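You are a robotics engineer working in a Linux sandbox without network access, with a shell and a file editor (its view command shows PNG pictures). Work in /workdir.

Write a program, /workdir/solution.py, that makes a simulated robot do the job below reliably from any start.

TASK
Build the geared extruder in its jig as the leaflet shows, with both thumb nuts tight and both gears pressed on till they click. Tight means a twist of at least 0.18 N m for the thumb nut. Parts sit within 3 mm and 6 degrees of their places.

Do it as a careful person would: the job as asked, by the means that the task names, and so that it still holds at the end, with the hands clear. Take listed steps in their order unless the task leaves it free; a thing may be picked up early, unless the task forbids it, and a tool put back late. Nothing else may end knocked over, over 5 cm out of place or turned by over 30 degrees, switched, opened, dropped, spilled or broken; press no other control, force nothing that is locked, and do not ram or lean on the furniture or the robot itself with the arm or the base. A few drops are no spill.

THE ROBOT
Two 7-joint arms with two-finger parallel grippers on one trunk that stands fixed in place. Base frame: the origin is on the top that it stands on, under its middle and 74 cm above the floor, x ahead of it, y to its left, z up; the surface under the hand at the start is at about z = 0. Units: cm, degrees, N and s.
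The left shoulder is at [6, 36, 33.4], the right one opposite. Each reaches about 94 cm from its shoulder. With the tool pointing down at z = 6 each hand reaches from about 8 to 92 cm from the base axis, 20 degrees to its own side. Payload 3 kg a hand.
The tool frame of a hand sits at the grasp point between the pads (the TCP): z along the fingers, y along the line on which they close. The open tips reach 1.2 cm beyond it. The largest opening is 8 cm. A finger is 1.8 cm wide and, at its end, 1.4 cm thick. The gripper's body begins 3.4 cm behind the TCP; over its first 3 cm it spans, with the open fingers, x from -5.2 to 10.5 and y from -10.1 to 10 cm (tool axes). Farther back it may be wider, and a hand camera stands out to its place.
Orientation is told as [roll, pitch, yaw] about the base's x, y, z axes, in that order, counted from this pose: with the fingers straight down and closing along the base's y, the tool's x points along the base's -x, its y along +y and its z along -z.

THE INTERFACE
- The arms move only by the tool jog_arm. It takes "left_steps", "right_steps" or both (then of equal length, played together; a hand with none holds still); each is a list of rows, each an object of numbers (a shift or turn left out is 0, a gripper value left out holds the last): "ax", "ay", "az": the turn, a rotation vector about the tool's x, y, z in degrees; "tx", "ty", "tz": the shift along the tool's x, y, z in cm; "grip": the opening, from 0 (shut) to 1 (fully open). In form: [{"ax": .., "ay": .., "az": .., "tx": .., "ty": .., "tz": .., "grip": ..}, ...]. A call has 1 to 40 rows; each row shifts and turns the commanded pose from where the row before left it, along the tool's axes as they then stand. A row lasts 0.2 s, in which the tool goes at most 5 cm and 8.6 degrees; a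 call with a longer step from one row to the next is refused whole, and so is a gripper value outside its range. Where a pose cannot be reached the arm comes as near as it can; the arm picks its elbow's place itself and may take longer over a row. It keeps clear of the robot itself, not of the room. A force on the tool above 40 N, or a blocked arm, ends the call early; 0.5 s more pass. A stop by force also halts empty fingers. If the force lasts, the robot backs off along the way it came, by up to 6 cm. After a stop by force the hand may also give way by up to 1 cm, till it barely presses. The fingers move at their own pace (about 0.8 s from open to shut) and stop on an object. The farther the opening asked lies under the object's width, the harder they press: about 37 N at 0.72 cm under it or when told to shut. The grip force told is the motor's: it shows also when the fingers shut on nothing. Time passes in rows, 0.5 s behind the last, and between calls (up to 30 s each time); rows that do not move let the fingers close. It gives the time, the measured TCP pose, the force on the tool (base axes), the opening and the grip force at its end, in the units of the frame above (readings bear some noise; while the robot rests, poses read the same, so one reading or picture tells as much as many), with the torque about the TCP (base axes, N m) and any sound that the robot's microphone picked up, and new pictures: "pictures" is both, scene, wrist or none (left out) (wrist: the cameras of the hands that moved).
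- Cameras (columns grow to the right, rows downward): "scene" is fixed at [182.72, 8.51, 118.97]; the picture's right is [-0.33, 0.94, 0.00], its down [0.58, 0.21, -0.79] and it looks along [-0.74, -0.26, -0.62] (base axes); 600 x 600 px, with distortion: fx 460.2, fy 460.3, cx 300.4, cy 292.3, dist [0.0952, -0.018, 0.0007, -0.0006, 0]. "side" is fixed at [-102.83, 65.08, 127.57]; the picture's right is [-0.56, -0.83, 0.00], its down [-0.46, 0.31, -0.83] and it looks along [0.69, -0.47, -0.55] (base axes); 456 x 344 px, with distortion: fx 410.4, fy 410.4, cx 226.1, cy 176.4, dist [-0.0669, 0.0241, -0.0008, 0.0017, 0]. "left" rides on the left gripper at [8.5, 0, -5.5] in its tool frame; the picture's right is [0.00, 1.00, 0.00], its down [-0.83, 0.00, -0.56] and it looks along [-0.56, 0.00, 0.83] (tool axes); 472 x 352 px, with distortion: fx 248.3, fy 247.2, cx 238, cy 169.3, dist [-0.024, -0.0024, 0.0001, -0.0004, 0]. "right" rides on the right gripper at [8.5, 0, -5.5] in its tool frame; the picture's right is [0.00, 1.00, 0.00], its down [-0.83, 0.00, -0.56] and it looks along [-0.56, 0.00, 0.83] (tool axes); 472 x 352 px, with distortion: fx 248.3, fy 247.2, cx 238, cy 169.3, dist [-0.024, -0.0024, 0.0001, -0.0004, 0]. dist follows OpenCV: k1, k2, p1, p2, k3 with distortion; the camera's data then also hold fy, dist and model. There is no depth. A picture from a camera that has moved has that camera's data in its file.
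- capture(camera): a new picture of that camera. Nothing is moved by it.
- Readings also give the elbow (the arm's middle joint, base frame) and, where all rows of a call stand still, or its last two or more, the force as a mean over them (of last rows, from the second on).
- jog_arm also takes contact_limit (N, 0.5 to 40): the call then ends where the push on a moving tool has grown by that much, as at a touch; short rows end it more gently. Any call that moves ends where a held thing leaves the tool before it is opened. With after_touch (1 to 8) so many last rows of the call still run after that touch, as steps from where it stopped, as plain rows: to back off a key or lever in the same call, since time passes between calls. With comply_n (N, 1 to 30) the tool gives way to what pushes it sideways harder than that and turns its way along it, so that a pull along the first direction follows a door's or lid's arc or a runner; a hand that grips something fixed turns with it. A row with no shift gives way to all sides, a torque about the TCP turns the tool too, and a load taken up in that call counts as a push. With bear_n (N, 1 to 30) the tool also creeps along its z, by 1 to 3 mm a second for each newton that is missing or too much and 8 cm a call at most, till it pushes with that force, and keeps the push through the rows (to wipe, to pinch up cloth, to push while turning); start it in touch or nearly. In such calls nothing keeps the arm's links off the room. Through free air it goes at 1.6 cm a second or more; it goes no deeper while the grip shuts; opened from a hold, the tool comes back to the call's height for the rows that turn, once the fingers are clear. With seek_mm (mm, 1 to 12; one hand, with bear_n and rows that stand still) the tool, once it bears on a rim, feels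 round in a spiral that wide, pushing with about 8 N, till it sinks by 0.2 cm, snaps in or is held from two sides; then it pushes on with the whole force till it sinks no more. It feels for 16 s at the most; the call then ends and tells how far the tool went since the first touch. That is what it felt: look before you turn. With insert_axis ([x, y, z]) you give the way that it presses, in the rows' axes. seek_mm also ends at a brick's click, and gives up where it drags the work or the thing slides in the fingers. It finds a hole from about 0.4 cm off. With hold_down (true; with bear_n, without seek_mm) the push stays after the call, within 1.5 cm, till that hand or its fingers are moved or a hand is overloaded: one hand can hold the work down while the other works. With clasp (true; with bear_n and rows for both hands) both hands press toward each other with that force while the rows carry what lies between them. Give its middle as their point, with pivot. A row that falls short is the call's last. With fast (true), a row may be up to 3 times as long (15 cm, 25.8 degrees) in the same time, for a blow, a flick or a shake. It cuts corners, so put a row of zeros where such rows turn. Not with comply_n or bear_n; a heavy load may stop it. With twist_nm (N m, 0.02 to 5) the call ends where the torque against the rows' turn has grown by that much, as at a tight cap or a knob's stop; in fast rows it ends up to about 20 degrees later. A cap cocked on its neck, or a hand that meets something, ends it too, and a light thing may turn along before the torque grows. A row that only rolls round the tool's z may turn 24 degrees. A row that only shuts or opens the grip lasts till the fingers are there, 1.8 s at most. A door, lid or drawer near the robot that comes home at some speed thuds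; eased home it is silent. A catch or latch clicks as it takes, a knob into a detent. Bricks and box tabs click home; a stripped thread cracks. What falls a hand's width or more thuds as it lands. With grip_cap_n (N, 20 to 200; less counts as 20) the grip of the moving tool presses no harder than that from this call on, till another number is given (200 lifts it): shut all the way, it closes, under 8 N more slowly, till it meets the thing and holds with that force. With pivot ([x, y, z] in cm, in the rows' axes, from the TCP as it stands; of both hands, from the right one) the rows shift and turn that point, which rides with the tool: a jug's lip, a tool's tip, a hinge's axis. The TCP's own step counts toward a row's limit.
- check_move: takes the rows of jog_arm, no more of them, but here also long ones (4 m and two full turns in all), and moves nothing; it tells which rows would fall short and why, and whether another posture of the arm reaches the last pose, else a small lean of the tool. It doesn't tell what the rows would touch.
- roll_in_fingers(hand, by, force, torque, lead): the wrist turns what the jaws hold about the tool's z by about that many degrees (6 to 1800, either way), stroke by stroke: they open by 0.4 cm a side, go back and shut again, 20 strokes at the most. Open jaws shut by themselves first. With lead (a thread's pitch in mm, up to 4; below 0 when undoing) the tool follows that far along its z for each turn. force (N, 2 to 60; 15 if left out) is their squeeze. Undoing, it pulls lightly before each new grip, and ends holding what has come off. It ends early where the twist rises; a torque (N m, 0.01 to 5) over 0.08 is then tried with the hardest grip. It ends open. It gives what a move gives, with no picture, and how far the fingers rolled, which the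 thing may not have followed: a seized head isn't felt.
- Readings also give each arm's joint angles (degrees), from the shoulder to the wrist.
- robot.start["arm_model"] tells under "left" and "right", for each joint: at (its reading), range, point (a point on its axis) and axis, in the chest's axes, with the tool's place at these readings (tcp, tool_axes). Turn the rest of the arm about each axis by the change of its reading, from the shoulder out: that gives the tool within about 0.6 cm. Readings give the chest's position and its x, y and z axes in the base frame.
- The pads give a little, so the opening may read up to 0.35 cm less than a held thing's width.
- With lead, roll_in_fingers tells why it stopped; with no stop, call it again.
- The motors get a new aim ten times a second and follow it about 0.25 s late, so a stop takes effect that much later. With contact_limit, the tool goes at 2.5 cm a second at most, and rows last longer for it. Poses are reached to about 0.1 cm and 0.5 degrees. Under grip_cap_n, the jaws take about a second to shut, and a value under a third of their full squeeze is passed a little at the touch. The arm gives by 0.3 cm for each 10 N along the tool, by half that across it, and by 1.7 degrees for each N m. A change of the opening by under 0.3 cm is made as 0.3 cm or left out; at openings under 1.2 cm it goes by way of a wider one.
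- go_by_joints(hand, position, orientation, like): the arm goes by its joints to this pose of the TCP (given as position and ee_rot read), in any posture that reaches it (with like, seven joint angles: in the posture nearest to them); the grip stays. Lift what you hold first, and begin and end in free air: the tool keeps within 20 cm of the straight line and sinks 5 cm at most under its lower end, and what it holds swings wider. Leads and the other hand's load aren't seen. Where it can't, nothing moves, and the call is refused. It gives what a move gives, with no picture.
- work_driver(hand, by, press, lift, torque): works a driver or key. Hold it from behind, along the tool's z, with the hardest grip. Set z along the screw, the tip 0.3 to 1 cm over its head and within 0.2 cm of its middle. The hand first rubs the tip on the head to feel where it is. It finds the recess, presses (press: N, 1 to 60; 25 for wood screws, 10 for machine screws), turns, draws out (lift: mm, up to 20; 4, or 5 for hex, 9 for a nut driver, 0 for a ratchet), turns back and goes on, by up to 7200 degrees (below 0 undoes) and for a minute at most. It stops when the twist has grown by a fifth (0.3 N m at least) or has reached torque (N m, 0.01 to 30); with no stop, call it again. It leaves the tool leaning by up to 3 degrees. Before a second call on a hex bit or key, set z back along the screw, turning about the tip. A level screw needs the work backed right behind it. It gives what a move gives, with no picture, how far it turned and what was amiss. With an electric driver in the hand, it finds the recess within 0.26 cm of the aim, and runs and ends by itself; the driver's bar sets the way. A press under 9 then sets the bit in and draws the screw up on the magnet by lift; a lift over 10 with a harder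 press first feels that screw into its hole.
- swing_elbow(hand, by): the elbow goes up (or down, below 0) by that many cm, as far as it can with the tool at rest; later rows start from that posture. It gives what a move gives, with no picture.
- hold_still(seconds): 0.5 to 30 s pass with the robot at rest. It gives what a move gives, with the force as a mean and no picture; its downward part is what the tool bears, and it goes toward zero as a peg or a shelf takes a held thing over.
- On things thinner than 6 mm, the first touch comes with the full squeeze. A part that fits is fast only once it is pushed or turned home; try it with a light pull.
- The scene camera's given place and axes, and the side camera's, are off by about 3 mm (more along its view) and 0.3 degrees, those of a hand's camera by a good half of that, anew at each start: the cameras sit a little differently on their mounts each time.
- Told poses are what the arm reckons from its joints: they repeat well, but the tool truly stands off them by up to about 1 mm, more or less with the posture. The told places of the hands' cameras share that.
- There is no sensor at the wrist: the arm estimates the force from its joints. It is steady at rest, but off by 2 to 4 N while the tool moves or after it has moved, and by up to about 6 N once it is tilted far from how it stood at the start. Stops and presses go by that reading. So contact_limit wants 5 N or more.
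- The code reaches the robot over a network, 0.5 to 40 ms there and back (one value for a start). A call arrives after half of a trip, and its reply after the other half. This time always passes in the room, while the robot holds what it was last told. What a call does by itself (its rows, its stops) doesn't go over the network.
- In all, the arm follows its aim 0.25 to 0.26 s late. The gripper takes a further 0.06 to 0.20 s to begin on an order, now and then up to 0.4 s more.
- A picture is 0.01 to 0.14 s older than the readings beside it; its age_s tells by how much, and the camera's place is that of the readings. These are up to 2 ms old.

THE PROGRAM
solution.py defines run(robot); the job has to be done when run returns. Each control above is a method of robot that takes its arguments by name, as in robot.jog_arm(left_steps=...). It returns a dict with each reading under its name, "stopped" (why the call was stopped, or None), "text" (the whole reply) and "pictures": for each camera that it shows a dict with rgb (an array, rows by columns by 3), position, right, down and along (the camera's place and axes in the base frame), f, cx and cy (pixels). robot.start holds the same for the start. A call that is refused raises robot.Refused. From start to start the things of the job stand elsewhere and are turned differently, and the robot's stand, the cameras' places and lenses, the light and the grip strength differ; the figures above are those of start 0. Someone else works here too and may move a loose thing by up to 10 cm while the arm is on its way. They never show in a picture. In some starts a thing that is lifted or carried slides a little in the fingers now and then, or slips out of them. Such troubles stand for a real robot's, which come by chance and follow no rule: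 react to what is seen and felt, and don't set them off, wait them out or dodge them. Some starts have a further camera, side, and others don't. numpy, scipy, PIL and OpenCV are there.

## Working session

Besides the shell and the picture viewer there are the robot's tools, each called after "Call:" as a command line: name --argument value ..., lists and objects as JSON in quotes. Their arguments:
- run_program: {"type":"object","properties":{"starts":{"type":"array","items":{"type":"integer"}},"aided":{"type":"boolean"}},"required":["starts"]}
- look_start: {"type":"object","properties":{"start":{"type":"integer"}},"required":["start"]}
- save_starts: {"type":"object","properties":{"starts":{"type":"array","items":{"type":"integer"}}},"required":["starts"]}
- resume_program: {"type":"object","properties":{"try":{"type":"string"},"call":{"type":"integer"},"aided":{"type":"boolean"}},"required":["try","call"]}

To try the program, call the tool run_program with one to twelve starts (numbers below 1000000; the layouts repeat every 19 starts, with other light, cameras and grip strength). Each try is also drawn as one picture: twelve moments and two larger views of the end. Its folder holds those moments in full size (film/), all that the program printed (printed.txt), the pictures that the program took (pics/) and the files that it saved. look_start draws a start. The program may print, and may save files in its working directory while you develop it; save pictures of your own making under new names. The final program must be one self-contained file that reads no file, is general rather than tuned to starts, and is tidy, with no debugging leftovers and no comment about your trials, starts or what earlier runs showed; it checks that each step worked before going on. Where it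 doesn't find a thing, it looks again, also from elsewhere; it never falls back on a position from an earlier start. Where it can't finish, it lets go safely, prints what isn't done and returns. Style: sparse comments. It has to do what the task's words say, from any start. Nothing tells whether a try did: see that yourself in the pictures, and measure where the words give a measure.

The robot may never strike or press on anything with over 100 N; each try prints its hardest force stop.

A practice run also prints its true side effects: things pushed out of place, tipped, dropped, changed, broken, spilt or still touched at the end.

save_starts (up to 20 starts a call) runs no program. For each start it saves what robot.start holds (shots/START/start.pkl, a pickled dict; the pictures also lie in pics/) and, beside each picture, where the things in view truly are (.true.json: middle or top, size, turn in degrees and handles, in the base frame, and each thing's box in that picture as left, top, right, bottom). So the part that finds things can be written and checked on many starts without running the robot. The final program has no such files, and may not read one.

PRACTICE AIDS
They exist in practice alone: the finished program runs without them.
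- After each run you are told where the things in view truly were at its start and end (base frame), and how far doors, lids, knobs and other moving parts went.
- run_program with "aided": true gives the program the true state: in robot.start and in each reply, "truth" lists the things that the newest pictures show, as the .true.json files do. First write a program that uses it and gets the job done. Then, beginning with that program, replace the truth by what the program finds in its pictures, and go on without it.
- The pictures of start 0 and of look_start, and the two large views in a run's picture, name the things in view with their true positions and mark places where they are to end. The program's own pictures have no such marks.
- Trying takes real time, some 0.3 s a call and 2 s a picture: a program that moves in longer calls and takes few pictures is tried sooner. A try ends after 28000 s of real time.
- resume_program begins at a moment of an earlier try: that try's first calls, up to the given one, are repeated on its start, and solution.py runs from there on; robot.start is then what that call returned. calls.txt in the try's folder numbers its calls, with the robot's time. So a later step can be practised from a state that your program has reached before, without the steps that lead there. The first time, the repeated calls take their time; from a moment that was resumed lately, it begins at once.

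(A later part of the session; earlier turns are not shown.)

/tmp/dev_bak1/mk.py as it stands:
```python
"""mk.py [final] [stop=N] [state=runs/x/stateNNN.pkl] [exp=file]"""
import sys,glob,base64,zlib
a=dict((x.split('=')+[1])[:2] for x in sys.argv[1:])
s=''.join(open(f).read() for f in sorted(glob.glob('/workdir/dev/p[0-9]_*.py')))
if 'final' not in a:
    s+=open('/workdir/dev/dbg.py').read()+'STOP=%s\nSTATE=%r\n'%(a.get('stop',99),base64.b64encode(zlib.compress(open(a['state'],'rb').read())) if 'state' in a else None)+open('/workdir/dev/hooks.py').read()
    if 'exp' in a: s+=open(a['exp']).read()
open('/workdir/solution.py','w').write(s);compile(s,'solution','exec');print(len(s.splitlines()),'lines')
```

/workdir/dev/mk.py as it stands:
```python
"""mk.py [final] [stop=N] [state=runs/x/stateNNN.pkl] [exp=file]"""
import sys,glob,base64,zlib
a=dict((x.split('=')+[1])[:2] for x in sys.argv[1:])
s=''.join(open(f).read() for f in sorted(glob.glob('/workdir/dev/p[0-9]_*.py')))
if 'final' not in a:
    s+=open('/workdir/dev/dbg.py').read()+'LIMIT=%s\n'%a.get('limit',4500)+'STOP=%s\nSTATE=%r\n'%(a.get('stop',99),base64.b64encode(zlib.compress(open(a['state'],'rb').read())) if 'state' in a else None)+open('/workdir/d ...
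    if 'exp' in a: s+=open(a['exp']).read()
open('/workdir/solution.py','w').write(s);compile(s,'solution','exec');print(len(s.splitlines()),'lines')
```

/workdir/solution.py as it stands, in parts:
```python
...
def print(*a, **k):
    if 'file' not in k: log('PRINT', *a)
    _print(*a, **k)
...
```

Call:
run_program --starts '[3,4,5,7,8,9,11,13]' --aided true

```text
start 3: the program crashed; ended at 0 s after 0 calls; force stops 0; side effects: none; picture: runs/025_start3/film.png
truly, at the start (base frame, cm): extruder motor middle [69.6, -15.2, 4.0], turned -33.0 degrees; sealed bearing middle [75.7, -3.0, 2.0], turned -180.0 degrees; drive shaft middle [64.2, -3.0, 3.4], turned 180.0 degrees; idler arm middle [79.3, 14.2, 1.8], turned 123.0 degrees; sealed bearing middle [70.2, -3.0, 2.0], turned -180.0 degrees; idler spring middle [56.0, 0.5, 1.4], turned 63.0 degrees; filament guide middle [46.0, -14.9, 1.8], turned -123.0 degrees; cover plate middle [47.7, -9.0, 2.1], turned -180.0 degrees; thumb nut middle [14.6, 10.9, 1.6], turned 42.0 degrees; thumb nut middle [24.2, -16.6, 1.6], turned -136.0 degrees; small gear middle [41.1, -3.1, 1.9], turned 45.0 degrees; large gear middle [13.5, -8.4, 1.8], turned 71.0 degrees; extruder leaflet middle [46.1, -30.7, 13.3], turned -178.0 degrees; extruder frame middle [47.7, 6.0, 3.6], turned -180.0 degrees; extruder kit board middle [47.7, -1.5, 1.0], turned -180.0 degrees; blue network lead middle [93.0, 12.8, 0.3]
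truly, at the end (base frame, cm): extruder motor middle [69.6, -15.2, 4.0], turned -33.0 degrees; sealed bearing middle [75.7, -3.0, 2.0], turned -180.0 degrees; drive shaft middle [64.2, -3.0, 3.4], turned 180.0 degrees; idler arm middle [79.3, 14.2, 1.8], turned 123.0 degrees; sealed bearing middle [70.2, -3.0, 2.0], turned -180.0 degrees; idler spring middle [56.0, 0.5, 1.4], turned 63.0 degrees; filament guide middle [46.0, -14.9, 1.8], turned -123.0 degrees; cover plate middle [47.7, -9.0, 2.1], turned -180.0 degrees; thumb nut middle [14.6, 10.9, 1.6], turned 42.0 degrees; thumb nut middle [24.2, -16.6, 1.6], turned -136.0 degrees; small gear middle [41.1, -3.1, 1.9], turned 45.0 degrees; large gear middle [13.5, -8.4, 1.8], turned 71.0 degrees; extruder leaflet middle [46.1, -30.7, 13.3], turned -178.0 degrees; extruder frame middle [47.7, 6.0, 3.6], turned -180.0 degrees; extruder kit board middle [47.7, -1.5, 1.0], turned -180.0 degrees; blue network lead middle [93.0, 12.8, 0.3]
Traceback (most recent call last):
  File "solution.py", line 1771, in <module>
    @hook(Builder, _n)
     ~~~~^^^^^^^^^^^^^
  File "solution.py", line 1728, in deco
    orig = getattr(cls, name)
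AttributeError: type object 'Builder' has no attribute 'start_thread'

start 4: the program crashed; ended at 0 s after 0 calls; force stops 0; side effects: none; picture: runs/025_start4/film.png
truly, at the start (base frame, cm): extruder motor middle [59.5, -10.0, 4.0], turned 158.0 degrees; sealed bearing middle [75.7, -3.0, 2.0], turned -180.0 degrees; drive shaft middle [64.2, -3.0, 3.4], turned -180.0 degrees; idler arm middle [78.0, -15.2, 1.8], turned -130.0 degrees; sealed bearing middle [70.2, -3.0, 2.0], turned -180.0 degrees; idler spring middle [65.9, -11.0, 1.4], turned -15.0 degrees; filament guide middle [85.1, 0.3, 1.0], turned -64.0 degrees; cover plate middle [47.7, -9.0, 2.1], turned -180.0 degrees; thumb nut middle [32.1, 13.3, 1.6], turned 163.0 degrees; thumb nut middle [42.9, -14.6, 1.6], turned -97.0 degrees; small gear middle [19.8, -14.9, 1.9], turned -129.0 degrees; large gear middle [44.3, 14.9, 1.9], turned 16.0 degrees; extruder leaflet middle [44.4, -30.3, 13.3], turned 180.0 degrees; extruder frame middle [47.7, 6.0, 3.6], turned -180.0 degrees; extruder kit board middle [47.7, -1.5, 1.0], turned -180.0 degrees
truly, at the end (base frame, cm): extruder motor middle [59.5, -10.0, 4.0], turned 158.0 degrees; sealed bearing middle [75.7, -3.0, 2.0], turned -180.0 degrees; drive shaft middle [64.2, -3.0, 3.4], turned -180.0 degrees; idler arm middle [78.0, -15.2, 1.8], turned -130.0 degrees; sealed bearing middle [70.2, -3.0, 2.0], turned -180.0 degrees; idler spring middle [65.9, -11.0, 1.4], turned -15.0 degrees; filament guide middle [85.1, 0.3, 1.0], turned -64.0 degrees; cover plate middle [47.7, -9.0, 2.1], turned -180.0 degrees; thumb nut middle [32.1, 13.3, 1.6], turned 163.0 degrees; thumb nut middle [42.9, -14.6, 1.6], turned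 -97.0 degrees; small gear middle [19.8, -14.9, 1.9], turned -129.0 degrees; large gear middle [44.3, 14.9, 1.9], turned 16.0 degrees; extruder leaflet middle [44.4, -30.3, 13.3], turned 180.0 degrees; extruder frame middle [47.7, 6.0, 3.6], turned -180.0 degrees; extruder kit board middle [47.7, -1.5, 1.0], turned -180.0 degrees
Traceback (most recent call last):
  File "solution.py", line 1771, in <module>
    @hook(Builder, _n)
     ~~~~^^^^^^^^^^^^^
  File "solution.py", line 1728, in deco
    orig = getattr(cls, name)
AttributeError: type object 'Builder' has no attribute 'start_thread'

start 5: the program crashed; ended at 0 s after 0 calls; force stops 0; side effects: none; picture: runs/025_start5/film.png
truly, at the start (base frame, cm): extruder motor middle [52.4, 15.0, 4.0], turned -69.0 degrees; sealed bearing middle [75.7, -3.0, 2.0], turned 180.0 degrees; drive shaft middle [64.2, -3.0, 3.4], turned 180.0 degrees; idler arm middle [84.8, 7.5, 1.2], turned -19.0 degrees; sealed bearing middle [70.2, -3.0, 2.0], turned 180.0 degrees; idler spring middle [66.1, 10.1, 1.7], turned -74.0 degrees; filament guide middle [65.5, -10.5, 1.8], turned -146.0 degrees; cover plate middle [47.7, -9.0, 2.1], turned -180.0 degrees; thumb nut middle [27.9, -1.3, 1.6], turned 172.0 degrees; thumb nut middle [37.9, 13.4, 1.6], turned -28.0 degrees; small gear middle [30.8, -8.0, 1.9], turned -78.0 degrees; large gear middle [18.2, 13.0, 1.9], turned -87.0 degrees; extruder leaflet middle [47.4, -29.9, 13.3], turned -179.0 degrees; extruder kit board middle [47.7, -1.5, 1.0], turned -180.0 degrees; extruder frame middle [47.7, 6.0, 3.6], turned -180.0 degrees
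truly, at the end (base frame, cm): extruder motor middle [52.4, 15.0, 4.0], turned -69.0 degrees; sealed bearing middle [75.7, -3.0, 2.0], turned 180.0 degrees; drive shaft middle [64.2, -3.0, 3.4], turned 180.0 degrees; idler arm middle [84.8, 7.5, 1.2], turned -19.0 degrees; sealed bearing middle [70.2, -3.0, 2.0], turned 180.0 degrees; idler spring middle [66.1, 10.1, 1.7], turned -74.0 degrees; filament guide middle [65.5, -10.5, 1.8], turned -146.0 degrees; cover plate middle [47.7, -9.0, 2.1], turned -180.0 degrees; thumb nut middle [27.9, -1.3, 1.6], turned 172.0 degrees; thumb nut middle [37.9, 13.4, 1.6], turned -28.0 degrees; small gear middle [30.8, -8.0, 1.9], turned -78.0 degrees; large gear middle [18.2, 13.0, 1.9], turned -87.0 degrees; extruder leaflet middle [47.4, -29.9, 13.3], turned -179.0 degrees; extruder kit board middle [47.7, -1.5, 1.0], turned -180.0 degrees; extruder frame middle [47.7, 6.0, 3.6], turned -180.0 degrees
Traceback (most recent call last):
  File "solution.py", line 1771, in <module>
    @hook(Builder, _n)
     ~~~~^^^^^^^^^^^^^
  File "solution.py", line 1728, in deco
    orig = getattr(cls, name)
AttributeError: type object 'Builder' has no attribute 'start_thread'

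start 7: the program crashed; ended at 0 s after 0 calls; force stops 0; side effects: none; picture: runs/025_start7/film.png
truly, at the start (base frame, cm): extruder motor middle [84.6, -7.0, 3.6], turned 152.0 degrees; sealed bearing middle [75.7, -3.0, 2.0], turned 180.0 degrees; drive shaft middle [64.2, -3.0, 3.4], turned 180.0 degrees; idler arm middle [63.2, -9.7, 1.8], turned -167.0 degrees; sealed bearing middle [70.2, -3.0, 2.0], turned 180.0 degrees; idler spring middle [43.6, 0.1, 1.4], turned -131.0 degrees; filament guide middle [55.4, 13.5, 1.8], turned 105.0 degrees; cover plate middle [47.7, -9.0, 2.1], turned 180.0 degrees; thumb nut middle [58.3, -6.4, 1.6], turned 103.0 degrees; thumb nut middle [35.8, 1.2, 1.6], turned -91.0 degrees; small gear middle [35.8, -17.0, 1.9], turned -175.0 degrees; large gear middle [17.8, 12.5, 1.9], turned 15.0 degrees; extruder leaflet middle [45.7, -31.0, 13.3], turned -180.0 degrees; extruder kit board middle [47.7, -1.5, 1.0], turned 180.0 degrees; extruder frame middle [47.7, 6.0, 3.6], turned 180.0 degrees
truly, at the end (base frame, cm): extruder motor middle [84.6, -7.0, 3.6], turned 152.0 degrees; sealed bearing middle [75.7, -3.0, 2.0], turned 180.0 degrees; drive shaft middle [64.2, -3.0, 3.4], turned 180.0 degrees; idler arm middle [63.2, -9.7, 1.8], turned -167.0 degrees; sealed bearing middle [70.2, -3.0, 2.0], turned 180.0 degrees; idler spring middle [43.6, 0.1, 1.4], turned -131.0 degrees; filament guide middle [55.4, 13.5, 1.8], turned 105.0 degrees; cover plate middle [47.7, -9.0, 2.1], turned 180.0 degrees; thumb nut middle [58.3, -6.4, 1.6], turned 103.0 degrees; thumb nut middle [35.8, 1.2, 1.6], turned -91.0 degrees; small gear middle [35.8, -17.0, 1.9], turned -175.0 degrees; large gear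 middle [17.8, 12.5, 1.9], turned 15.0 degrees; extruder leaflet middle [45.7, -31.0, 13.3], turned -180.0 degrees; extruder kit board middle [47.7, -1.5, 1.0], turned 180.0 degrees; extruder frame middle [47.7, 6.0, 3.6], turned 180.0 degrees
Traceback (most recent call last):
  File "solution.py", line 1771, in <module>
    @hook(Builder, _n)
     ~~~~^^^^^^^^^^^^^
  File "solution.py", line 1728, in deco
    orig = getattr(cls, name)
AttributeError: type object 'Builder' has no attribute 'start_thread'

start 8: the program crashed; ended at 0 s after 0 calls; force stops 0; side effects: none; picture: runs/025_start8/film.png
truly, at the start (base frame, cm): extruder motor middle [78.6, 11.4, 4.0], turned 132.0 degrees; sealed bearing middle [75.7, -3.0, 2.0], turned 180.0 degrees; drive shaft middle [64.2, -3.0, 3.4], turned 180.0 degrees; idler arm middle [85.2, -4.9, 1.0], turned 3.0 degrees; sealed bearing middle [70.2, -3.0, 2.0], turned 180.0 degrees; idler spring middle [45.8, 11.0, 1.4], turned 175.0 degrees; filament guide middle [54.7, -3.8, 1.8], turned -39.0 degrees; cover plate middle [47.7, -9.0, 2.1], turned -180.0 degrees; thumb nut middle [37.2, -13.2, 1.6], turned 0.0 degrees; thumb nut middle [38.4, -2.1, 1.6], turned -145.0 degrees; large gear middle [17.1, 2.8, 1.9], turned 166.0 degrees; extruder leaflet middle [46.3, -31.0, 13.3], turned 179.0 degrees; extruder kit board middle [47.7, -1.5, 1.0], turned -180.0 degrees; extruder frame middle [47.7, 6.0, 3.6], turned -180.0 degrees
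truly, at the end (base frame, cm): extruder motor middle [78.6, 11.4, 4.0], turned 132.0 degrees; sealed bearing middle [75.7, -3.0, 2.0], turned 180.0 degrees; drive shaft middle [64.2, -3.0, 3.4], turned 180.0 degrees; idler arm middle [85.2, -4.9, 1.0], turned 3.0 degrees; sealed bearing middle [70.2, -3.0, 2.0], turned 180.0 degrees; idler spring middle [45.8, 11.0, 1.4], turned 175.0 degrees; filament guide middle [54.7, -3.8, 1.8], turned -39.0 degrees; cover plate middle [47.7, -9.0, 2.1], turned -180.0 degrees; thumb nut middle [37.2, -13.2, 1.6], turned 0.0 degrees; thumb nut middle [38.4, -2.1, 1.6], turned -145.0 degrees; large gear middle [17.1, 2.8, 1.9], turned 166.0 degrees; extruder leaflet middle [46.3, -31.0, 13.3], turned 179.0 degrees; extruder kit board middle [47.7, -1.5, 1.0], turned -180.0 degrees; extruder frame middle [47.7, 6.0, 3.6], turned -180.0 degrees
Traceback (most recent call last):
  File "solution.py", line 1771, in <module>
    @hook(Builder, _n)
     ~~~~^^^^^^^^^^^^^
  File "solution.py", line 1728, in deco
    orig = getattr(cls, name)
AttributeError: type object 'Builder' has no attribute 'start_thread'

start 9: the program crashed; ended at 0 s after 0 calls; force stops 0; side effects: none; picture: runs/025_start9/film.png
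truly, at the start (base frame, cm): extruder motor middle [57.3, -2.7, 4.0], turned 100.0 degrees; sealed bearing middle [75.7, -3.0, 2.0], turned -180.0 degrees; drive shaft middle [64.2, -3.0, 3.4], turned 180.0 degrees; idler arm middle [85.0, -7.1, 1.0], turned -162.0 degrees; sealed bearing middle [70.2, -3.0, 2.0], turned -180.0 degrees; idler spring middle [76.5, 0.5, 1.4], turned 163.0 degrees; filament guide middle [80.3, 8.5, 1.8], turned 59.0 degrees; cover plate middle [47.7, -9.0, 2.1], turned -180.0 degrees; thumb nut middle [35.3, -8.7, 1.6], turned 169.0 degrees; thumb nut middle [37.9, -1.2, 1.6], turned -80.0 degrees; small gear middle [43.7, 13.6, 1.9], turned 4.0 degrees; large gear middle [16.6, 11.2, 1.9], turned -84.0 degrees; extruder leaflet middle [44.9, -31.1, 13.3], turned -180.0 degrees; extruder frame middle [47.7, 6.0, 3.6], turned -180.0 degrees; extruder kit board middle [47.7, -1.5, 1.0], turned -180.0 degrees
truly, at the end (base frame, cm): extruder motor middle [57.3, -2.7, 4.0], turned 100.0 degrees; sealed bearing middle [75.7, -3.0, 2.0], turned -180.0 degrees; drive shaft middle [64.2, -3.0, 3.4], turned 180.0 degrees; idler arm middle [85.0, -7.1, 1.0], turned -162.0 degrees; sealed bearing middle [70.2, -3.0, 2.0], turned -180.0 degrees; idler spring middle [76.5, 0.5, 1.4], turned 163.0 degrees; filament guide middle [80.3, 8.5, 1.8], turned 59.0 degrees; cover plate middle [47.7, -9.0, 2.1], turned -180.0 degrees; thumb nut middle [35.3, -8.7, 1.6], turned 169.0 degrees; thumb nut middle [37.9, -1.2, 1.6], turned -80.0 degrees; small gear middle [43.7, 13.6, 1.9], turned 4.0 degrees; large gear middle [16.6, 11.2, 1.9], turned -84.0 degrees; extruder leaflet middle [44.9, -31.1, 13.3], turned -180.0 degrees; extruder frame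 middle [47.7, 6.0, 3.6], turned -180.0 degrees; extruder kit board middle [47.7, -1.5, 1.0], turned -180.0 degrees
Traceback (most recent call last):
  File "solution.py", line 1771, in <module>
    @hook(Builder, _n)
     ~~~~^^^^^^^^^^^^^
  File "solution.py", line 1728, in deco
    orig = getattr(cls, name)
AttributeError: type object 'Builder' has no attribute 'start_thread'

start 11: the program crashed; ended at 0 s after 0 calls; force stops 0; side effects: none; picture: runs/025_start11/film.png
truly, at the start (base frame, cm): extruder motor middle [69.3, 12.9, 4.0], turned 147.0 degrees; sealed bearing middle [75.7, -3.0, 2.0], turned 180.0 degrees; drive shaft middle [64.2, -3.0, 3.4], turned 180.0 degrees; idler arm middle [57.4, 12.8, 1.8], turned -119.0 degrees; sealed bearing middle [70.2, -3.0, 2.0], turned 180.0 degrees; idler spring middle [83.3, -1.3, 0.6], turned 91.0 degrees; filament guide middle [52.2, -2.2, 1.8], turned -104.0 degrees; cover plate middle [47.7, -9.0, 2.1], turned -180.0 degrees; thumb nut middle [27.4, -15.3, 1.6], turned -144.0 degrees; thumb nut middle [28.0, -4.4, 1.6], turned 76.0 degrees; small gear middle [22.7, 1.1, 1.9], turned 70.0 degrees; large gear middle [14.1, 2.9, 1.9], turned -81.0 degrees; extruder leaflet middle [47.3, -30.4, 13.3], turned -178.0 degrees; extruder kit board middle [47.7, -1.5, 1.0], turned -180.0 degrees; extruder frame middle [47.7, 6.0, 3.6], turned -180.0 degrees; white network lead middle [93.0, 6.0, 0.3]
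truly, at the end (base frame, cm): extruder motor middle [69.3, 12.9, 4.0], turned 147.0 degrees; sealed bearing middle [75.7, -3.0, 2.0], turned 180.0 degrees; drive shaft middle [64.2, -3.0, 3.4], turned 180.0 degrees; idler arm middle [57.4, 12.8, 1.8], turned -119.0 degrees; sealed bearing middle [70.2, -3.0, 2.0], turned 180.0 degrees; idler spring middle [83.3, -1.3, 0.6], turned 91.0 degrees; filament guide middle [52.2, -2.2, 1.8], turned -104.0 degrees; cover plate middle [47.7, -9.0, 2.1], turned -180.0 degrees; thumb nut middle [27.4, -15.3, 1.6], turned -144.0 degrees; thumb nut middle [28.0, -4.4, 1.6], turned 76.0 degrees; small gear middle [22.7, 1.1, 1.9], turned 70.0 degrees; large gear middle [14.1, 2.9, 1.9], turned -81.0 degrees; extruder leaflet middle [47.3, -30.4, 13.3], turned -178.0 degrees; extruder kit board middle [47.7, -1.5, 1.0], turned -180.0 degrees; extruder frame middle [47.7, 6.0, 3.6], turned -180.0 degrees; white network lead middle [93.0, 6.0, 0.3]
Traceback (most recent call last):
  File "solution.py", line 1771, in <module>
    @hook(Builder, _n)
     ~~~~^^^^^^^^^^^^^
  File "solution.py", line 1728, in deco
    orig = getattr(cls, name)
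AttributeError: type object 'Builder' has no attribute 'start_thread'

start 13: the program crashed; ended at 0 s after 0 calls; force stops 0; side effects: none; picture: runs/025_start13/film.png
truly, at the start (base frame, cm): extruder motor middle [55.3, 13.9, 4.0], turned 0.0 degrees; sealed bearing middle [70.7, -3.0, 2.0], turned 180.0 degrees; drive shaft middle [59.2, -3.0, 3.4], turned 180.0 degrees; idler arm middle [76.1, 13.4, 1.8], turned -131.0 degrees; sealed bearing middle [65.2, -3.0, 2.0], turned 180.0 degrees; idler spring middle [79.8, 5.3, 0.9], turned -177.0 degrees; filament guide middle [66.1, -7.0, 1.8], turned 10.0 degrees; cover plate middle [42.7, -9.0, 2.1], turned -180.0 degrees; thumb nut middle [47.8, -3.0, 1.6], turned 166.0 degrees; thumb nut middle [27.3, 14.8, 1.6], turned 162.0 degrees; small gear middle [18.7, -15.8, 1.9], turned -104.0 degrees; large gear middle [10.0, 7.5, 1.9], turned -107.0 degrees; extruder leaflet middle [42.1, -31.1, 13.3], turned -178.0 degrees; extruder kit board middle [42.7, -1.5, 1.0], turned -180.0 degrees; extruder frame middle [42.7, 6.0, 3.6], turned -180.0 degrees
truly, at the end (base frame, cm): extruder motor middle [55.3, 13.9, 4.0], turned 0.0 degrees; sealed bearing middle [70.7, -3.0, 2.0], turned 180.0 degrees; drive shaft middle [59.2, -3.0, 3.4], turned 180.0 degrees; idler arm middle [76.1, 13.4, 1.8], turned -131.0 degrees; sealed bearing middle [65.2, -3.0, 2.0], turned 180.0 degrees; idler spring middle [79.8, 5.3, 0.9], turned -177.0 degrees; filament guide middle [66.1, -7.0, 1.8], turned 10.0 degrees; cover plate middle [42.7, -9.0, 2.1], turned -180.0 degrees; thumb nut middle [47.8, -3.0, 1.6], turned 166.0 degrees; thumb nut middle [27.3, 14.8, 1.6], turned 162.0 degrees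; small gear middle [18.7, -15.8, 1.9], turned -104.0 degrees; large gear middle [10.0, 7.5, 1.9], turned -107.0 degrees; extruder leaflet middle [42.1, -31.1, 13.3], turned -178.0 degrees; extruder kit board middle [42.7, -1.5, 1.0], turned -180.0 degrees; extruder frame middle [42.7, 6.0, 3.6], turned -180.0 degrees
Traceback (most recent call last):
  File "solution.py", line 1771, in <module>
    @hook(Builder, _n)
     ~~~~^^^^^^^^^^^^^
  File "solution.py", line 1728, in deco
    orig = getattr(cls, name)
AttributeError: type object 'Builder' has no attribute 'start_thread'
```

```bash
cd /workdir && sed -i "s/'start_thread'/'caught'/" dev/hooks.py && cat >> dev/mk.py <<'E'
import os,runpy,ast,builtins
os.chdir('/tmp');g=runpy.run_path('/workdir/solution.py');t=ast.parse(s)
stored={n.id for n in ast.walk(t) if isinstance(n,ast.Name) and not isinstance(n.ctx,ast.Load)}|{n.arg for n in ast.walk(t) if isinstance(n,ast.arg)}|{n.name for n in ast.walk(t) if isinstance(n,(ast.FunctionDef,ast.ExceptHandler))}
bad={n.id for n in ast.walk(t) if isinstance(n,ast.Name)}-stored-set(g)-set(dir(builtins))-{'experiment'}
attrs=stored|{n.attr for n in ast.walk(t) if isinstance(n,ast.Attribute) and isinstance(n.ctx,ast.Store)}
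bad|={n.attr for n in ast.walk(t) if isinstance(n,ast.Attribute) and ast.unparse(n.value) in('self','arm','self.arm','world','self.world','part')}-attrs
print('loads; undefined:',bad)
E
rm -rf runs/025_*; python3 dev/mk.py limit=4200
```

```text
1824 lines
loads; undefined: set()
```

Call:
run_program --starts '[3,4,5,7,8,9,11,13]' --aided true

```text
start 3: the program ran to its end; ended at 1968 s after 781 calls; force stops 9, the hardest at 64 N; side effects: ex frame was pushed out of place; picture: runs/026_start3/film.png
truly, at the start (base frame, cm): extruder motor middle [69.6, -15.2, 4.0], turned -33.0 degrees; sealed bearing middle [75.7, -3.0, 2.0], turned -180.0 degrees; drive shaft middle [64.2, -3.0, 3.4], turned 180.0 degrees; idler arm middle [79.3, 14.2, 1.8], turned 123.0 degrees; sealed bearing middle [70.2, -3.0, 2.0], turned -180.0 degrees; idler spring middle [56.0, 0.5, 1.4], turned 63.0 degrees; filament guide middle [46.0, -14.9, 1.8], turned -123.0 degrees; cover plate middle [47.7, -9.0, 2.1], turned -180.0 degrees; thumb nut middle [14.6, 10.9, 1.6], turned 42.0 degrees; thumb nut middle [24.2, -16.6, 1.6], turned -136.0 degrees; small gear middle [41.1, -3.1, 1.9], turned 45.0 degrees; large gear middle [13.5, -8.4, 1.8], turned 71.0 degrees; extruder leaflet middle [46.1, -30.7, 13.3], turned -178.0 degrees; extruder frame middle [47.7, 6.0, 3.6], turned -180.0 degrees; extruder kit board middle [47.7, -1.5, 1.0], turned -180.0 degrees; blue network lead middle [93.0, 12.8, 0.3]
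truly, at the end (base frame, cm): extruder motor middle [55.2, -1.4, 4.5], turned -108.0 degrees; sealed bearing middle [48.9, 0.7, 4.2], turned 93.0 degrees; drive shaft middle [50.9, 0.0, 5.5], turned 88.0 degrees; idler arm middle [48.8, 1.4, 4.0], turned 164.0 degrees; sealed bearing middle [50.9, 0.0, 3.4], turned 93.0 degrees; idler spring middle [47.4, 3.3, 3.6], turned -18.0 degrees; filament guide middle [51.3, 2.8, 4.0], turned 162.0 degrees; cover plate middle [52.1, -0.5, 5.5], turned 162.0 degrees; thumb nut middle [46.0, 1.6, 6.6], turned 43.0 degrees; thumb nut middle [58.5, -2.4, 6.8], turned -58.0 degrees; small gear middle [40.7, -3.1, 1.9], turned 45.0 degrees; large gear middle [12.9, -8.4, 1.8], turned 71.0 degrees; extruder leaflet middle [46.1, -30.7, 13.3], turned -178.0 degrees
motor: the fingers did not close on it
motor: the fingers did not close on it
motor: the fingers did not close on it
filament guide: it is no longer where it was
second thumb nut: the arm did not get there (stopped in row 14 (left hand): the force on the tool passed its limit at 53 N (the readings are from after the stop); the commanded pose is now the measured one)
thumb nut: the arm did not get there (stopped in row 8 (left hand): the force on the tool passed its limit at 47 N (the readings are from after the stop); the commanded pose is now the measured one)
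second thumb nut: it does not go in
thumb nut: the arm did not get there (stopped in row 12 (left hand): the force on the tool passed its limit at 64 N (the readings are from after the stop); the commanded pose is now the measured one)
second thumb nut: it does not go in
thumb nut: the arm did not get there (stopped in row 12 (left hand): the force on the tool passed its limit at 54 N (the readings are from after the stop); the commanded pose is now the measured one)
second thumb nut: it does not go in
thumb nut: the arm did not get there (stopped in row 12 (left hand): the force on the tool passed its limit at 47 N (the readings are from after the stop); the commanded pose is now the measured one)
second thumb nut: it does not go in
thumb nut: the arm did not get there (stopped in row 12 (left hand): the force on the tool passed its limit at 51 N (the readings are from after the stop); the commanded pose is now the measured one)
second thumb nut: it does not go in
thumb nut: the arm did not get there (stopped in row 12 (left hand): the force on the tool passed its limit at 55 N (the readings are from after the stop); the commanded pose is now the measured one)
second thumb nut: it does not go in
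thumb nut: the arm did not get there (stopped in row 12 (left hand): the force on the tool passed its limit at 42 N (the readings are from after the stop); the commanded pose is now the measured one)
second thumb nut: it does not go in
thumb nut: the arm did not get there (stopped in row 12 (left hand): the force on the tool passed its limit at 51 N (the readings are from after the stop); the commanded pose is now the measured one)
Stopped: the second thumb nut could not be built in.
Not done: second thumb nut, small gear, large gear.
built 9

start 4: the program ran to its end; ended at 1906 s after 766 calls; force stops 0; side effects: none; picture: runs/026_start4/film.png
truly, at the start (base frame, cm): extruder motor middle [59.5, -10.0, 4.0], turned 158.0 degrees; sealed bearing middle [75.7, -3.0, 2.0], turned -180.0 degrees; drive shaft middle [64.2, -3.0, 3.4], turned -180.0 degrees; idler arm middle [78.0, -15.2, 1.8], turned -130.0 degrees; sealed bearing middle [70.2, -3.0, 2.0], turned -180.0 degrees; idler spring middle [65.9, -11.0, 1.4], turned -15.0 degrees; filament guide middle [85.1, 0.3, 1.0], turned -64.0 degrees; cover plate middle [47.7, -9.0, 2.1], turned -180.0 degrees; thumb nut middle [32.1, 13.3, 1.6], turned 163.0 degrees; thumb nut middle [42.9, -14.6, 1.6], turned -97.0 degrees; small gear middle [19.8, -14.9, 1.9], turned -129.0 degrees; large gear middle [44.3, 14.9, 1.9], turned 16.0 degrees; extruder leaflet middle [44.4, -30.3, 13.3], turned 180.0 degrees; extruder frame middle [47.7, 6.0, 3.6], turned -180.0 degrees; extruder kit board middle [47.7, -1.5, 1.0], turned -180.0 degrees
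truly, at the end (base frame, cm): extruder motor middle [50.9, 5.9, 4.5], turned -90.0 degrees; sealed bearing middle [44.3, 6.0, 4.2], turned 108.0 degrees; drive shaft middle [46.5, 5.9, 5.5], turned -166.0 degrees; idler arm middle [44.0, 6.7, 4.0], turned -179.0 degrees; sealed bearing middle [46.5, 5.9, 3.4], turned -110.0 degrees; idler spring middle [42.1, 8.1, 3.6], turned 0.0 degrees; filament guide middle [46.0, 8.7, 4.0], turned 180.0 degrees; cover plate middle [47.7, 5.9, 5.5], turned 180.0 degrees; thumb nut middle [41.3, 6.0, 6.6], turned -147.0 degrees; thumb nut middle [54.4, 5.9, 6.6], turned 151.0 degrees; small gear middle [51.0, 5.9, 7.0], turned 27.0 degrees; large gear middle [46.5, 5.8, 7.0], turned 92.0 degrees; extruder leaflet middle [44.4, -30.3, 13.3], turned 180.0 degrees
drive shaft: it slipped out of the fingers
idler arm: it is not to be seen
spring: the fingers cannot get at it
small gear: it slipped out of the fingers
The extruder is built.
built 12

start 5: the program ran to its end; ended at 1395 s after 549 calls; force stops 0; side effects: none; picture: runs/026_start5/film.png
truly, at the start (base frame, cm): extruder motor middle [52.4, 15.0, 4.0], turned -69.0 degrees; sealed bearing middle [75.7, -3.0, 2.0], turned 180.0 degrees; drive shaft middle [64.2, -3.0, 3.4], turned 180.0 degrees; idler arm middle [84.8, 7.5, 1.2], turned -19.0 degrees; sealed bearing middle [70.2, -3.0, 2.0], turned 180.0 degrees; idler spring middle [66.1, 10.1, 1.7], turned -74.0 degrees; filament guide middle [65.5, -10.5, 1.8], turned -146.0 degrees; cover plate middle [47.7, -9.0, 2.1], turned -180.0 degrees; thumb nut middle [27.9, -1.3, 1.6], turned 172.0 degrees; thumb nut middle [37.9, 13.4, 1.6], turned -28.0 degrees; small gear middle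 [30.8, -8.0, 1.9], turned -78.0 degrees; large gear middle [18.2, 13.0, 1.9], turned -87.0 degrees; extruder leaflet middle [47.4, -29.9, 13.3], turned -179.0 degrees; extruder kit board middle [47.7, -1.5, 1.0], turned -180.0 degrees; extruder frame middle [47.7, 6.0, 3.6], turned -180.0 degrees
truly, at the end (base frame, cm): extruder motor middle [50.9, 6.0, 4.8], turned 0.0 degrees; sealed bearing middle [44.4, 6.1, 4.5], turned 105.0 degrees; drive shaft middle [46.3, 6.1, 5.8], turned -113.0 degrees; idler arm middle [44.1, 6.8, 4.2], turned 178.0 degrees; sealed bearing middle [46.4, 5.9, 3.8], turned -107.0 degrees; idler spring middle [42.2, 8.0, 3.7], turned 0.0 degrees; filament guide middle [45.9, 12.8, 1.9], turned -178.0 degrees; cover plate middle [37.8, -2.9, 1.1], turned 179.0 degrees; thumb nut middle [27.9, -1.3, 1.6], turned 172.0 degrees; thumb nut middle [37.9, 13.4, 1.6], turned -28.0 degrees; small gear middle [30.8, -8.0, 1.9], turned -78.0 degrees; large gear middle [18.2, 13.0, 1.9], turned -87.0 degrees; extruder leaflet middle [47.4, -29.9, 13.3], turned -179.0 degrees
spring: the fingers met something on their way down
cover plate: it does not go in
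cover plate: it does not go in
cover plate: it does not go in
cover plate: it does not go in
cover plate: it does not go in
cover plate: it does not go in
cover plate: it does not go in
cover plate: the fingers did not close on it
Stopped: the cover plate could not be built in.
Not done: cover plate, first thumb nut, second thumb nut, small gear, large gear.
built 7

start 7: the program ran to its end; ended at 261 s after 99 calls; force stops 0; side effects: none; picture: runs/026_start7/film.png
truly, at the start (base frame, cm): extruder motor middle [84.6, -7.0, 3.6], turned 152.0 degrees; sealed bearing middle [75.7, -3.0, 2.0], turned 180.0 degrees; drive shaft middle [64.2, -3.0, 3.4], turned 180.0 degrees; idler arm middle [63.2, -9.7, 1.8], turned -167.0 degrees; sealed bearing middle [70.2, -3.0, 2.0], turned 180.0 degrees; idler spring middle [43.6, 0.1, 1.4], turned -131.0 degrees; filament guide middle [55.4, 13.5, 1.8], turned 105.0 degrees; cover plate middle [47.7, -9.0, 2.1], turned 180.0 degrees; thumb nut middle [58.3, -6.4, 1.6], turned 103.0 degrees; thumb nut middle [35.8, 1.2, 1.6], turned -91.0 degrees; small gear middle [35.8, -17.0, 1.9], turned -175.0 degrees; large gear middle [17.8, 12.5, 1.9], turned 15.0 degrees; extruder leaflet middle [45.7, -31.0, 13.3], turned -180.0 degrees; extruder kit board middle [47.7, -1.5, 1.0], turned 180.0 degrees; extruder frame middle [47.7, 6.0, 3.6], turned 180.0 degrees
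truly, at the end (base frame, cm): extruder motor middle [89.5, -1.6, 3.2], turned 173.0 degrees; sealed bearing middle [75.7, -3.0, 2.0], turned -180.0 degrees; drive shaft middle [64.2, -3.0, 3.4], turned 180.0 degrees; idler arm middle [63.2, -9.7, 1.8], turned -167.0 degrees; sealed bearing middle [70.2, -3.0, 2.0], turned -180.0 degrees; filament guide middle [55.4, 13.5, 1.8], turned 105.0 degrees; cover plate middle [47.7, -9.0, 2.1], turned -180.0 degrees; thumb nut middle [58.3, -6.4, 1.6], turned 103.0 degrees; thumb nut middle [35.8, 1.2, 1.6], turned -91.0 degrees; small gear middle [35.8, -17.0, 1.9], turned -175.0 degrees; large gear middle [17.8, 12.5, 1.9], turned 15.0 degrees; extruder leaflet middle [45.7, -31.0, 13.3], turned -180.0 degrees
motor: the fingers cannot get at it
motor: the fingers cannot get at it
motor: the fingers cannot get at it
motor: the fingers cannot get at it
motor: the fingers cannot get at it
motor: the fingers cannot get at it
motor: the fingers cannot get at it
motor: the fingers cannot get at it
Stopped: the motor could not be built in.
Not done: motor, shaft bearing, drive shaft, idler arm, idler bearing, spring, filament guide, cover plate, first thumb nut, second thumb nut, small gear, large gear.
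built 0

start 8: the program ran to its end; ended at 1457 s after 561 calls; force stops 5, the hardest at 67 N; side effects: ex frame was pushed out of place; picture: runs/026_start8/film.png
truly, at the start (base frame, cm): extruder motor middle [78.6, 11.4, 4.0], turned 132.0 degrees; sealed bearing middle [75.7, -3.0, 2.0], turned 180.0 degrees; drive shaft middle [64.2, -3.0, 3.4], turned 180.0 degrees; idler arm middle [85.2, -4.9, 1.0], turned 3.0 degrees; sealed bearing middle [70.2, -3.0, 2.0], turned 180.0 degrees; idler spring middle [45.8, 11.0, 1.4], turned 175.0 degrees; filament guide middle [54.7, -3.8, 1.8], turned -39.0 degrees; cover plate middle [47.7, -9.0, 2.1], turned -180.0 degrees; thumb nut middle [37.2, -13.2, 1.6], turned 0.0 degrees; thumb nut middle [38.4, -2.1, 1.6], turned -145.0 degrees; large gear middle [17.1, 2.8, 1.9], turned 166.0 degrees; extruder leaflet middle [46.3, -31.0, 13.3], turned 179.0 degrees; extruder kit board middle [47.7, -1.5, 1.0], turned -180.0 degrees; extruder frame middle [47.7, 6.0, 3.6], turned -180.0 degrees
truly, at the end (base frame, cm): extruder motor middle [47.4, -4.0, 4.7], turned 143.0 degrees; drive shaft middle [43.7, -1.3, 6.0], turned -140.0 degrees; idler arm middle [42.4, 0.7, 4.6], turned 141.0 degrees; idler spring middle [41.7, 2.7, 4.3], turned 143.0 degrees; cover plate middle [44.8, -2.2, 5.9], turned 143.0 degrees; thumb nut middle [37.2, -13.3, 1.6], turned 0.0 degrees; thumb nut middle [39.7, 1.7, 7.4], turned -143.0 degrees; large gear middle [17.1, 2.7, 1.9], turned 166.0 degrees; extruder leaflet middle [46.3, -31.0, 13.3], turned 179.0 degrees
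idler arm: it is no longer where it was
first thumb nut: the arm did not get there (stopped in row 11 (right hand): the force on the tool passed its limit at 54 N (the readings are from after the stop); the commanded pose is now the measured one)
thumb nut: the arm did not get there (stopped in row 9 (right hand): the force on the tool passed its limit at 47 N (the readings are from after the stop); the commanded pose is now the measured one)
first thumb nut: the arm did not get there (stopped in row 9 (right hand): the force on the tool passed its limit at 67 N (the readings are from after the stop); the commanded pose is now the measured one)
thumb nut: the arm did not get there (stopped in row 8 (right hand): the force on the tool passed its limit at 49 N (the readings are from after the stop); the commanded pose is now the measured one)
first thumb nut: it does not go in
thumb nut: the arm did not get there (stopped in row 10 (right hand): the force on the tool passed its limit at 53 N (the readings are from after the stop); the commanded pose is now the measured one)
ValueError('need at least one array to concatenate')
built 8

start 9: the program ran to its end; ended at 1413 s after 556 calls; force stops 0; side effects: none; picture: runs/026_start9/film.png
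truly, at the start (base frame, cm): extruder motor middle [57.3, -2.7, 4.0], turned 100.0 degrees; sealed bearing middle [75.7, -3.0, 2.0], turned -180.0 degrees; drive shaft middle [64.2, -3.0, 3.4], turned 180.0 degrees; idler arm middle [85.0, -7.1, 1.0], turned -162.0 degrees; sealed bearing middle [70.2, -3.0, 2.0], turned -180.0 degrees; idler spring middle [76.5, 0.5, 1.4], turned 163.0 degrees; filament guide middle [80.3, 8.5, 1.8], turned 59.0 degrees; cover plate middle [47.7, -9.0, 2.1], turned -180.0 degrees; thumb nut middle [35.3, -8.7, 1.6], turned 169.0 degrees; thumb nut middle [37.9, -1.2, 1.6], turned -80.0 degrees; small gear middle [43.7, 13.6, 1.9], turned 4.0 degrees; large gear middle [16.6, 11.2, 1.9], turned -84.0 degrees; extruder leaflet middle [44.9, -31.1, 13.3], turned -180.0 degrees; extruder frame middle [47.7, 6.0, 3.6], turned -180.0 degrees; extruder kit board middle [47.7, -1.5, 1.0], turned -180.0 degrees
truly, at the end (base frame, cm): extruder motor middle [51.0, 6.1, 4.5], turned 180.0 degrees; sealed bearing middle [44.5, 6.0, 4.2], turned 105.0 degrees; drive shaft middle [46.5, 6.0, 5.5], turned -105.0 degrees; idler arm middle [44.2, 6.8, 4.0], turned 177.0 degrees; sealed bearing middle [46.5, 6.0, 3.4], turned -121.0 degrees; idler spring middle [42.2, 8.0, 3.6], turned 180.0 degrees; filament guide middle [46.0, 8.8, 4.0], turned 180.0 degrees; cover plate middle [47.8, 6.0, 5.5], turned 180.0 degrees; thumb nut middle [54.4, 6.0, 6.6], turned -134.0 degrees; thumb nut middle [41.3, 6.0, 6.6], turned -13.0 degrees; small gear middle [51.0, 6.1, 7.0], turned -67.0 degrees; large gear middle [46.5, 6.0, 7.0], turned 157.0 degrees; extruder leaflet middle [44.9, -31.1, 13.3], turned -180.0 degrees
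idler arm: it slipped out of the fingers
The extruder is built.
built 12

start 11: the program ran to its end; ended at 983 s after 354 calls; force stops 0; side effects: none; picture: runs/026_start11/film.png
truly, at the start (base frame, cm): extruder motor middle [69.3, 12.9, 4.0], turned 147.0 degrees; sealed bearing middle [75.7, -3.0, 2.0], turned 180.0 degrees; drive shaft middle [64.2, -3.0, 3.4], turned 180.0 degrees; idler arm middle [57.4, 12.8, 1.8], turned -119.0 degrees; sealed bearing middle [70.2, -3.0, 2.0], turned 180.0 degrees; idler spring middle [83.3, -1.3, 0.6], turned 91.0 degrees; filament guide middle [52.2, -2.2, 1.8], turned -104.0 degrees; cover plate middle [47.7, -9.0, 2.1], turned -180.0 degrees; thumb nut middle [27.4, -15.3, 1.6], turned -144.0 degrees; thumb nut middle [28.0, -4.4, 1.6], turned 76.0 degrees; small gear middle [22.7, 1.1, 1.9], turned 70.0 degrees; large gear middle [14.1, 2.9, 1.9], turned -81.0 degrees; extruder leaflet middle [47.3, -30.4, 13.3], turned -178.0 degrees; extruder kit board middle [47.7, -1.5, 1.0], turned -180.0 degrees; extruder frame middle [47.7, 6.0, 3.6], turned -180.0 degrees; white network lead middle [93.0, 6.0, 0.3]
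truly, at the end (base frame, cm): extruder motor middle [50.8, 6.1, 4.5], turned 180.0 degrees; sealed bearing middle [43.9, 6.1, 4.2], turned 127.0 degrees; drive shaft middle [46.3, 6.1, 5.5], turned -105.0 degrees; idler arm middle [43.5, 6.8, 4.0], turned -174.0 degrees; sealed bearing middle [46.2, 6.1, 3.4], turned -71.0 degrees; idler spring middle [41.9, 8.0, 4.1], turned 0.0 degrees; filament guide middle [52.1, -2.1, 1.8], turned -104.0 degrees; cover plate middle [47.6, -8.9, 2.1], turned -180.0 degrees; thumb nut middle [27.3, -15.2, 1.6], turned -144.0 degrees; thumb nut middle [27.9, -4.3, 1.6], turned 76.0 degrees; small gear middle [22.6, 1.2, 1.9], turned 70.0 degrees; large gear middle [14.0, 2.9, 1.9], turned -81.0 degrees; extruder leaflet middle [47.3, -30.4, 13.3], turned -178.0 degrees
shaft bearing: it slipped out of the fingers
spring: the fingers cannot get at it
spring: the fingers cannot get at it
spring: the fingers cannot get at it
spring: the fingers cannot get at it
spring: the fingers cannot get at it
spring: the fingers cannot get at it
spring: the fingers cannot get at it
spring: the fingers cannot get at it
Stopped: the spring could not be built in.
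Not done: spring, filament guide, cover plate, first thumb nut, second thumb nut, small gear, large gear.
built 5

start 13: the program ran to its end; ended at 1534 s after 568 calls; force stops 0; side effects: none; picture: runs/026_start13/film.png
truly, at the start (base frame, cm): extruder motor middle [55.3, 13.9, 4.0], turned 0.0 degrees; sealed bearing middle [70.7, -3.0, 2.0], turned 180.0 degrees; drive shaft middle [59.2, -3.0, 3.4], turned 180.0 degrees; idler arm middle [76.1, 13.4, 1.8], turned -131.0 degrees; sealed bearing middle [65.2, -3.0, 2.0], turned 180.0 degrees; idler spring middle [79.8, 5.3, 0.9], turned -177.0 degrees; filament guide middle [66.1, -7.0, 1.8], turned 10.0 degrees; cover plate middle [42.7, -9.0, 2.1], turned -180.0 degrees; thumb nut middle [47.8, -3.0, 1.6], turned 166.0 degrees; thumb nut middle [27.3, 14.8, 1.6], turned 162.0 degrees; small gear middle [18.7, -15.8, 1.9], turned -104.0 degrees; large gear middle [10.0, 7.5, 1.9], turned -107.0 degrees; extruder leaflet middle [42.1, -31.1, 13.3], turned -178.0 degrees; extruder kit board middle [42.7, -1.5, 1.0], turned -180.0 degrees; extruder frame middle [42.7, 6.0, 3.6], turned -180.0 degrees
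truly, at the end (base frame, cm): extruder motor middle [45.9, 5.9, 4.5], turned 90.0 degrees; sealed bearing middle [39.3, 5.9, 4.2], turned -110.0 degrees; drive shaft middle [41.4, 5.9, 5.5], turned -105.0 degrees; idler arm middle [39.0, 6.7, 4.0], turned 180.0 degrees; sealed bearing middle [41.4, 5.9, 3.4], turned -111.0 degrees; idler spring middle [37.1, 8.0, 3.6], turned 0.0 degrees; filament guide middle [40.9, 8.7, 4.0], turned 180.0 degrees; cover plate middle [42.7, 6.0, 5.5], turned 180.0 degrees; thumb nut middle [49.3, 5.9, 6.6], turned -142.0 degrees; thumb nut middle [36.2, 6.0, 6.6], turned -147.0 degrees; small gear middle [45.9, 5.9, 7.0], turned -1.0 degrees; large gear middle [41.4, 5.9, 7.0], turned 89.0 degrees; extruder leaflet middle [42.1, -31.1, 13.3], turned -178.0 degrees
large gear: the arm did not get there (None)
The extruder is built.
built 12
```

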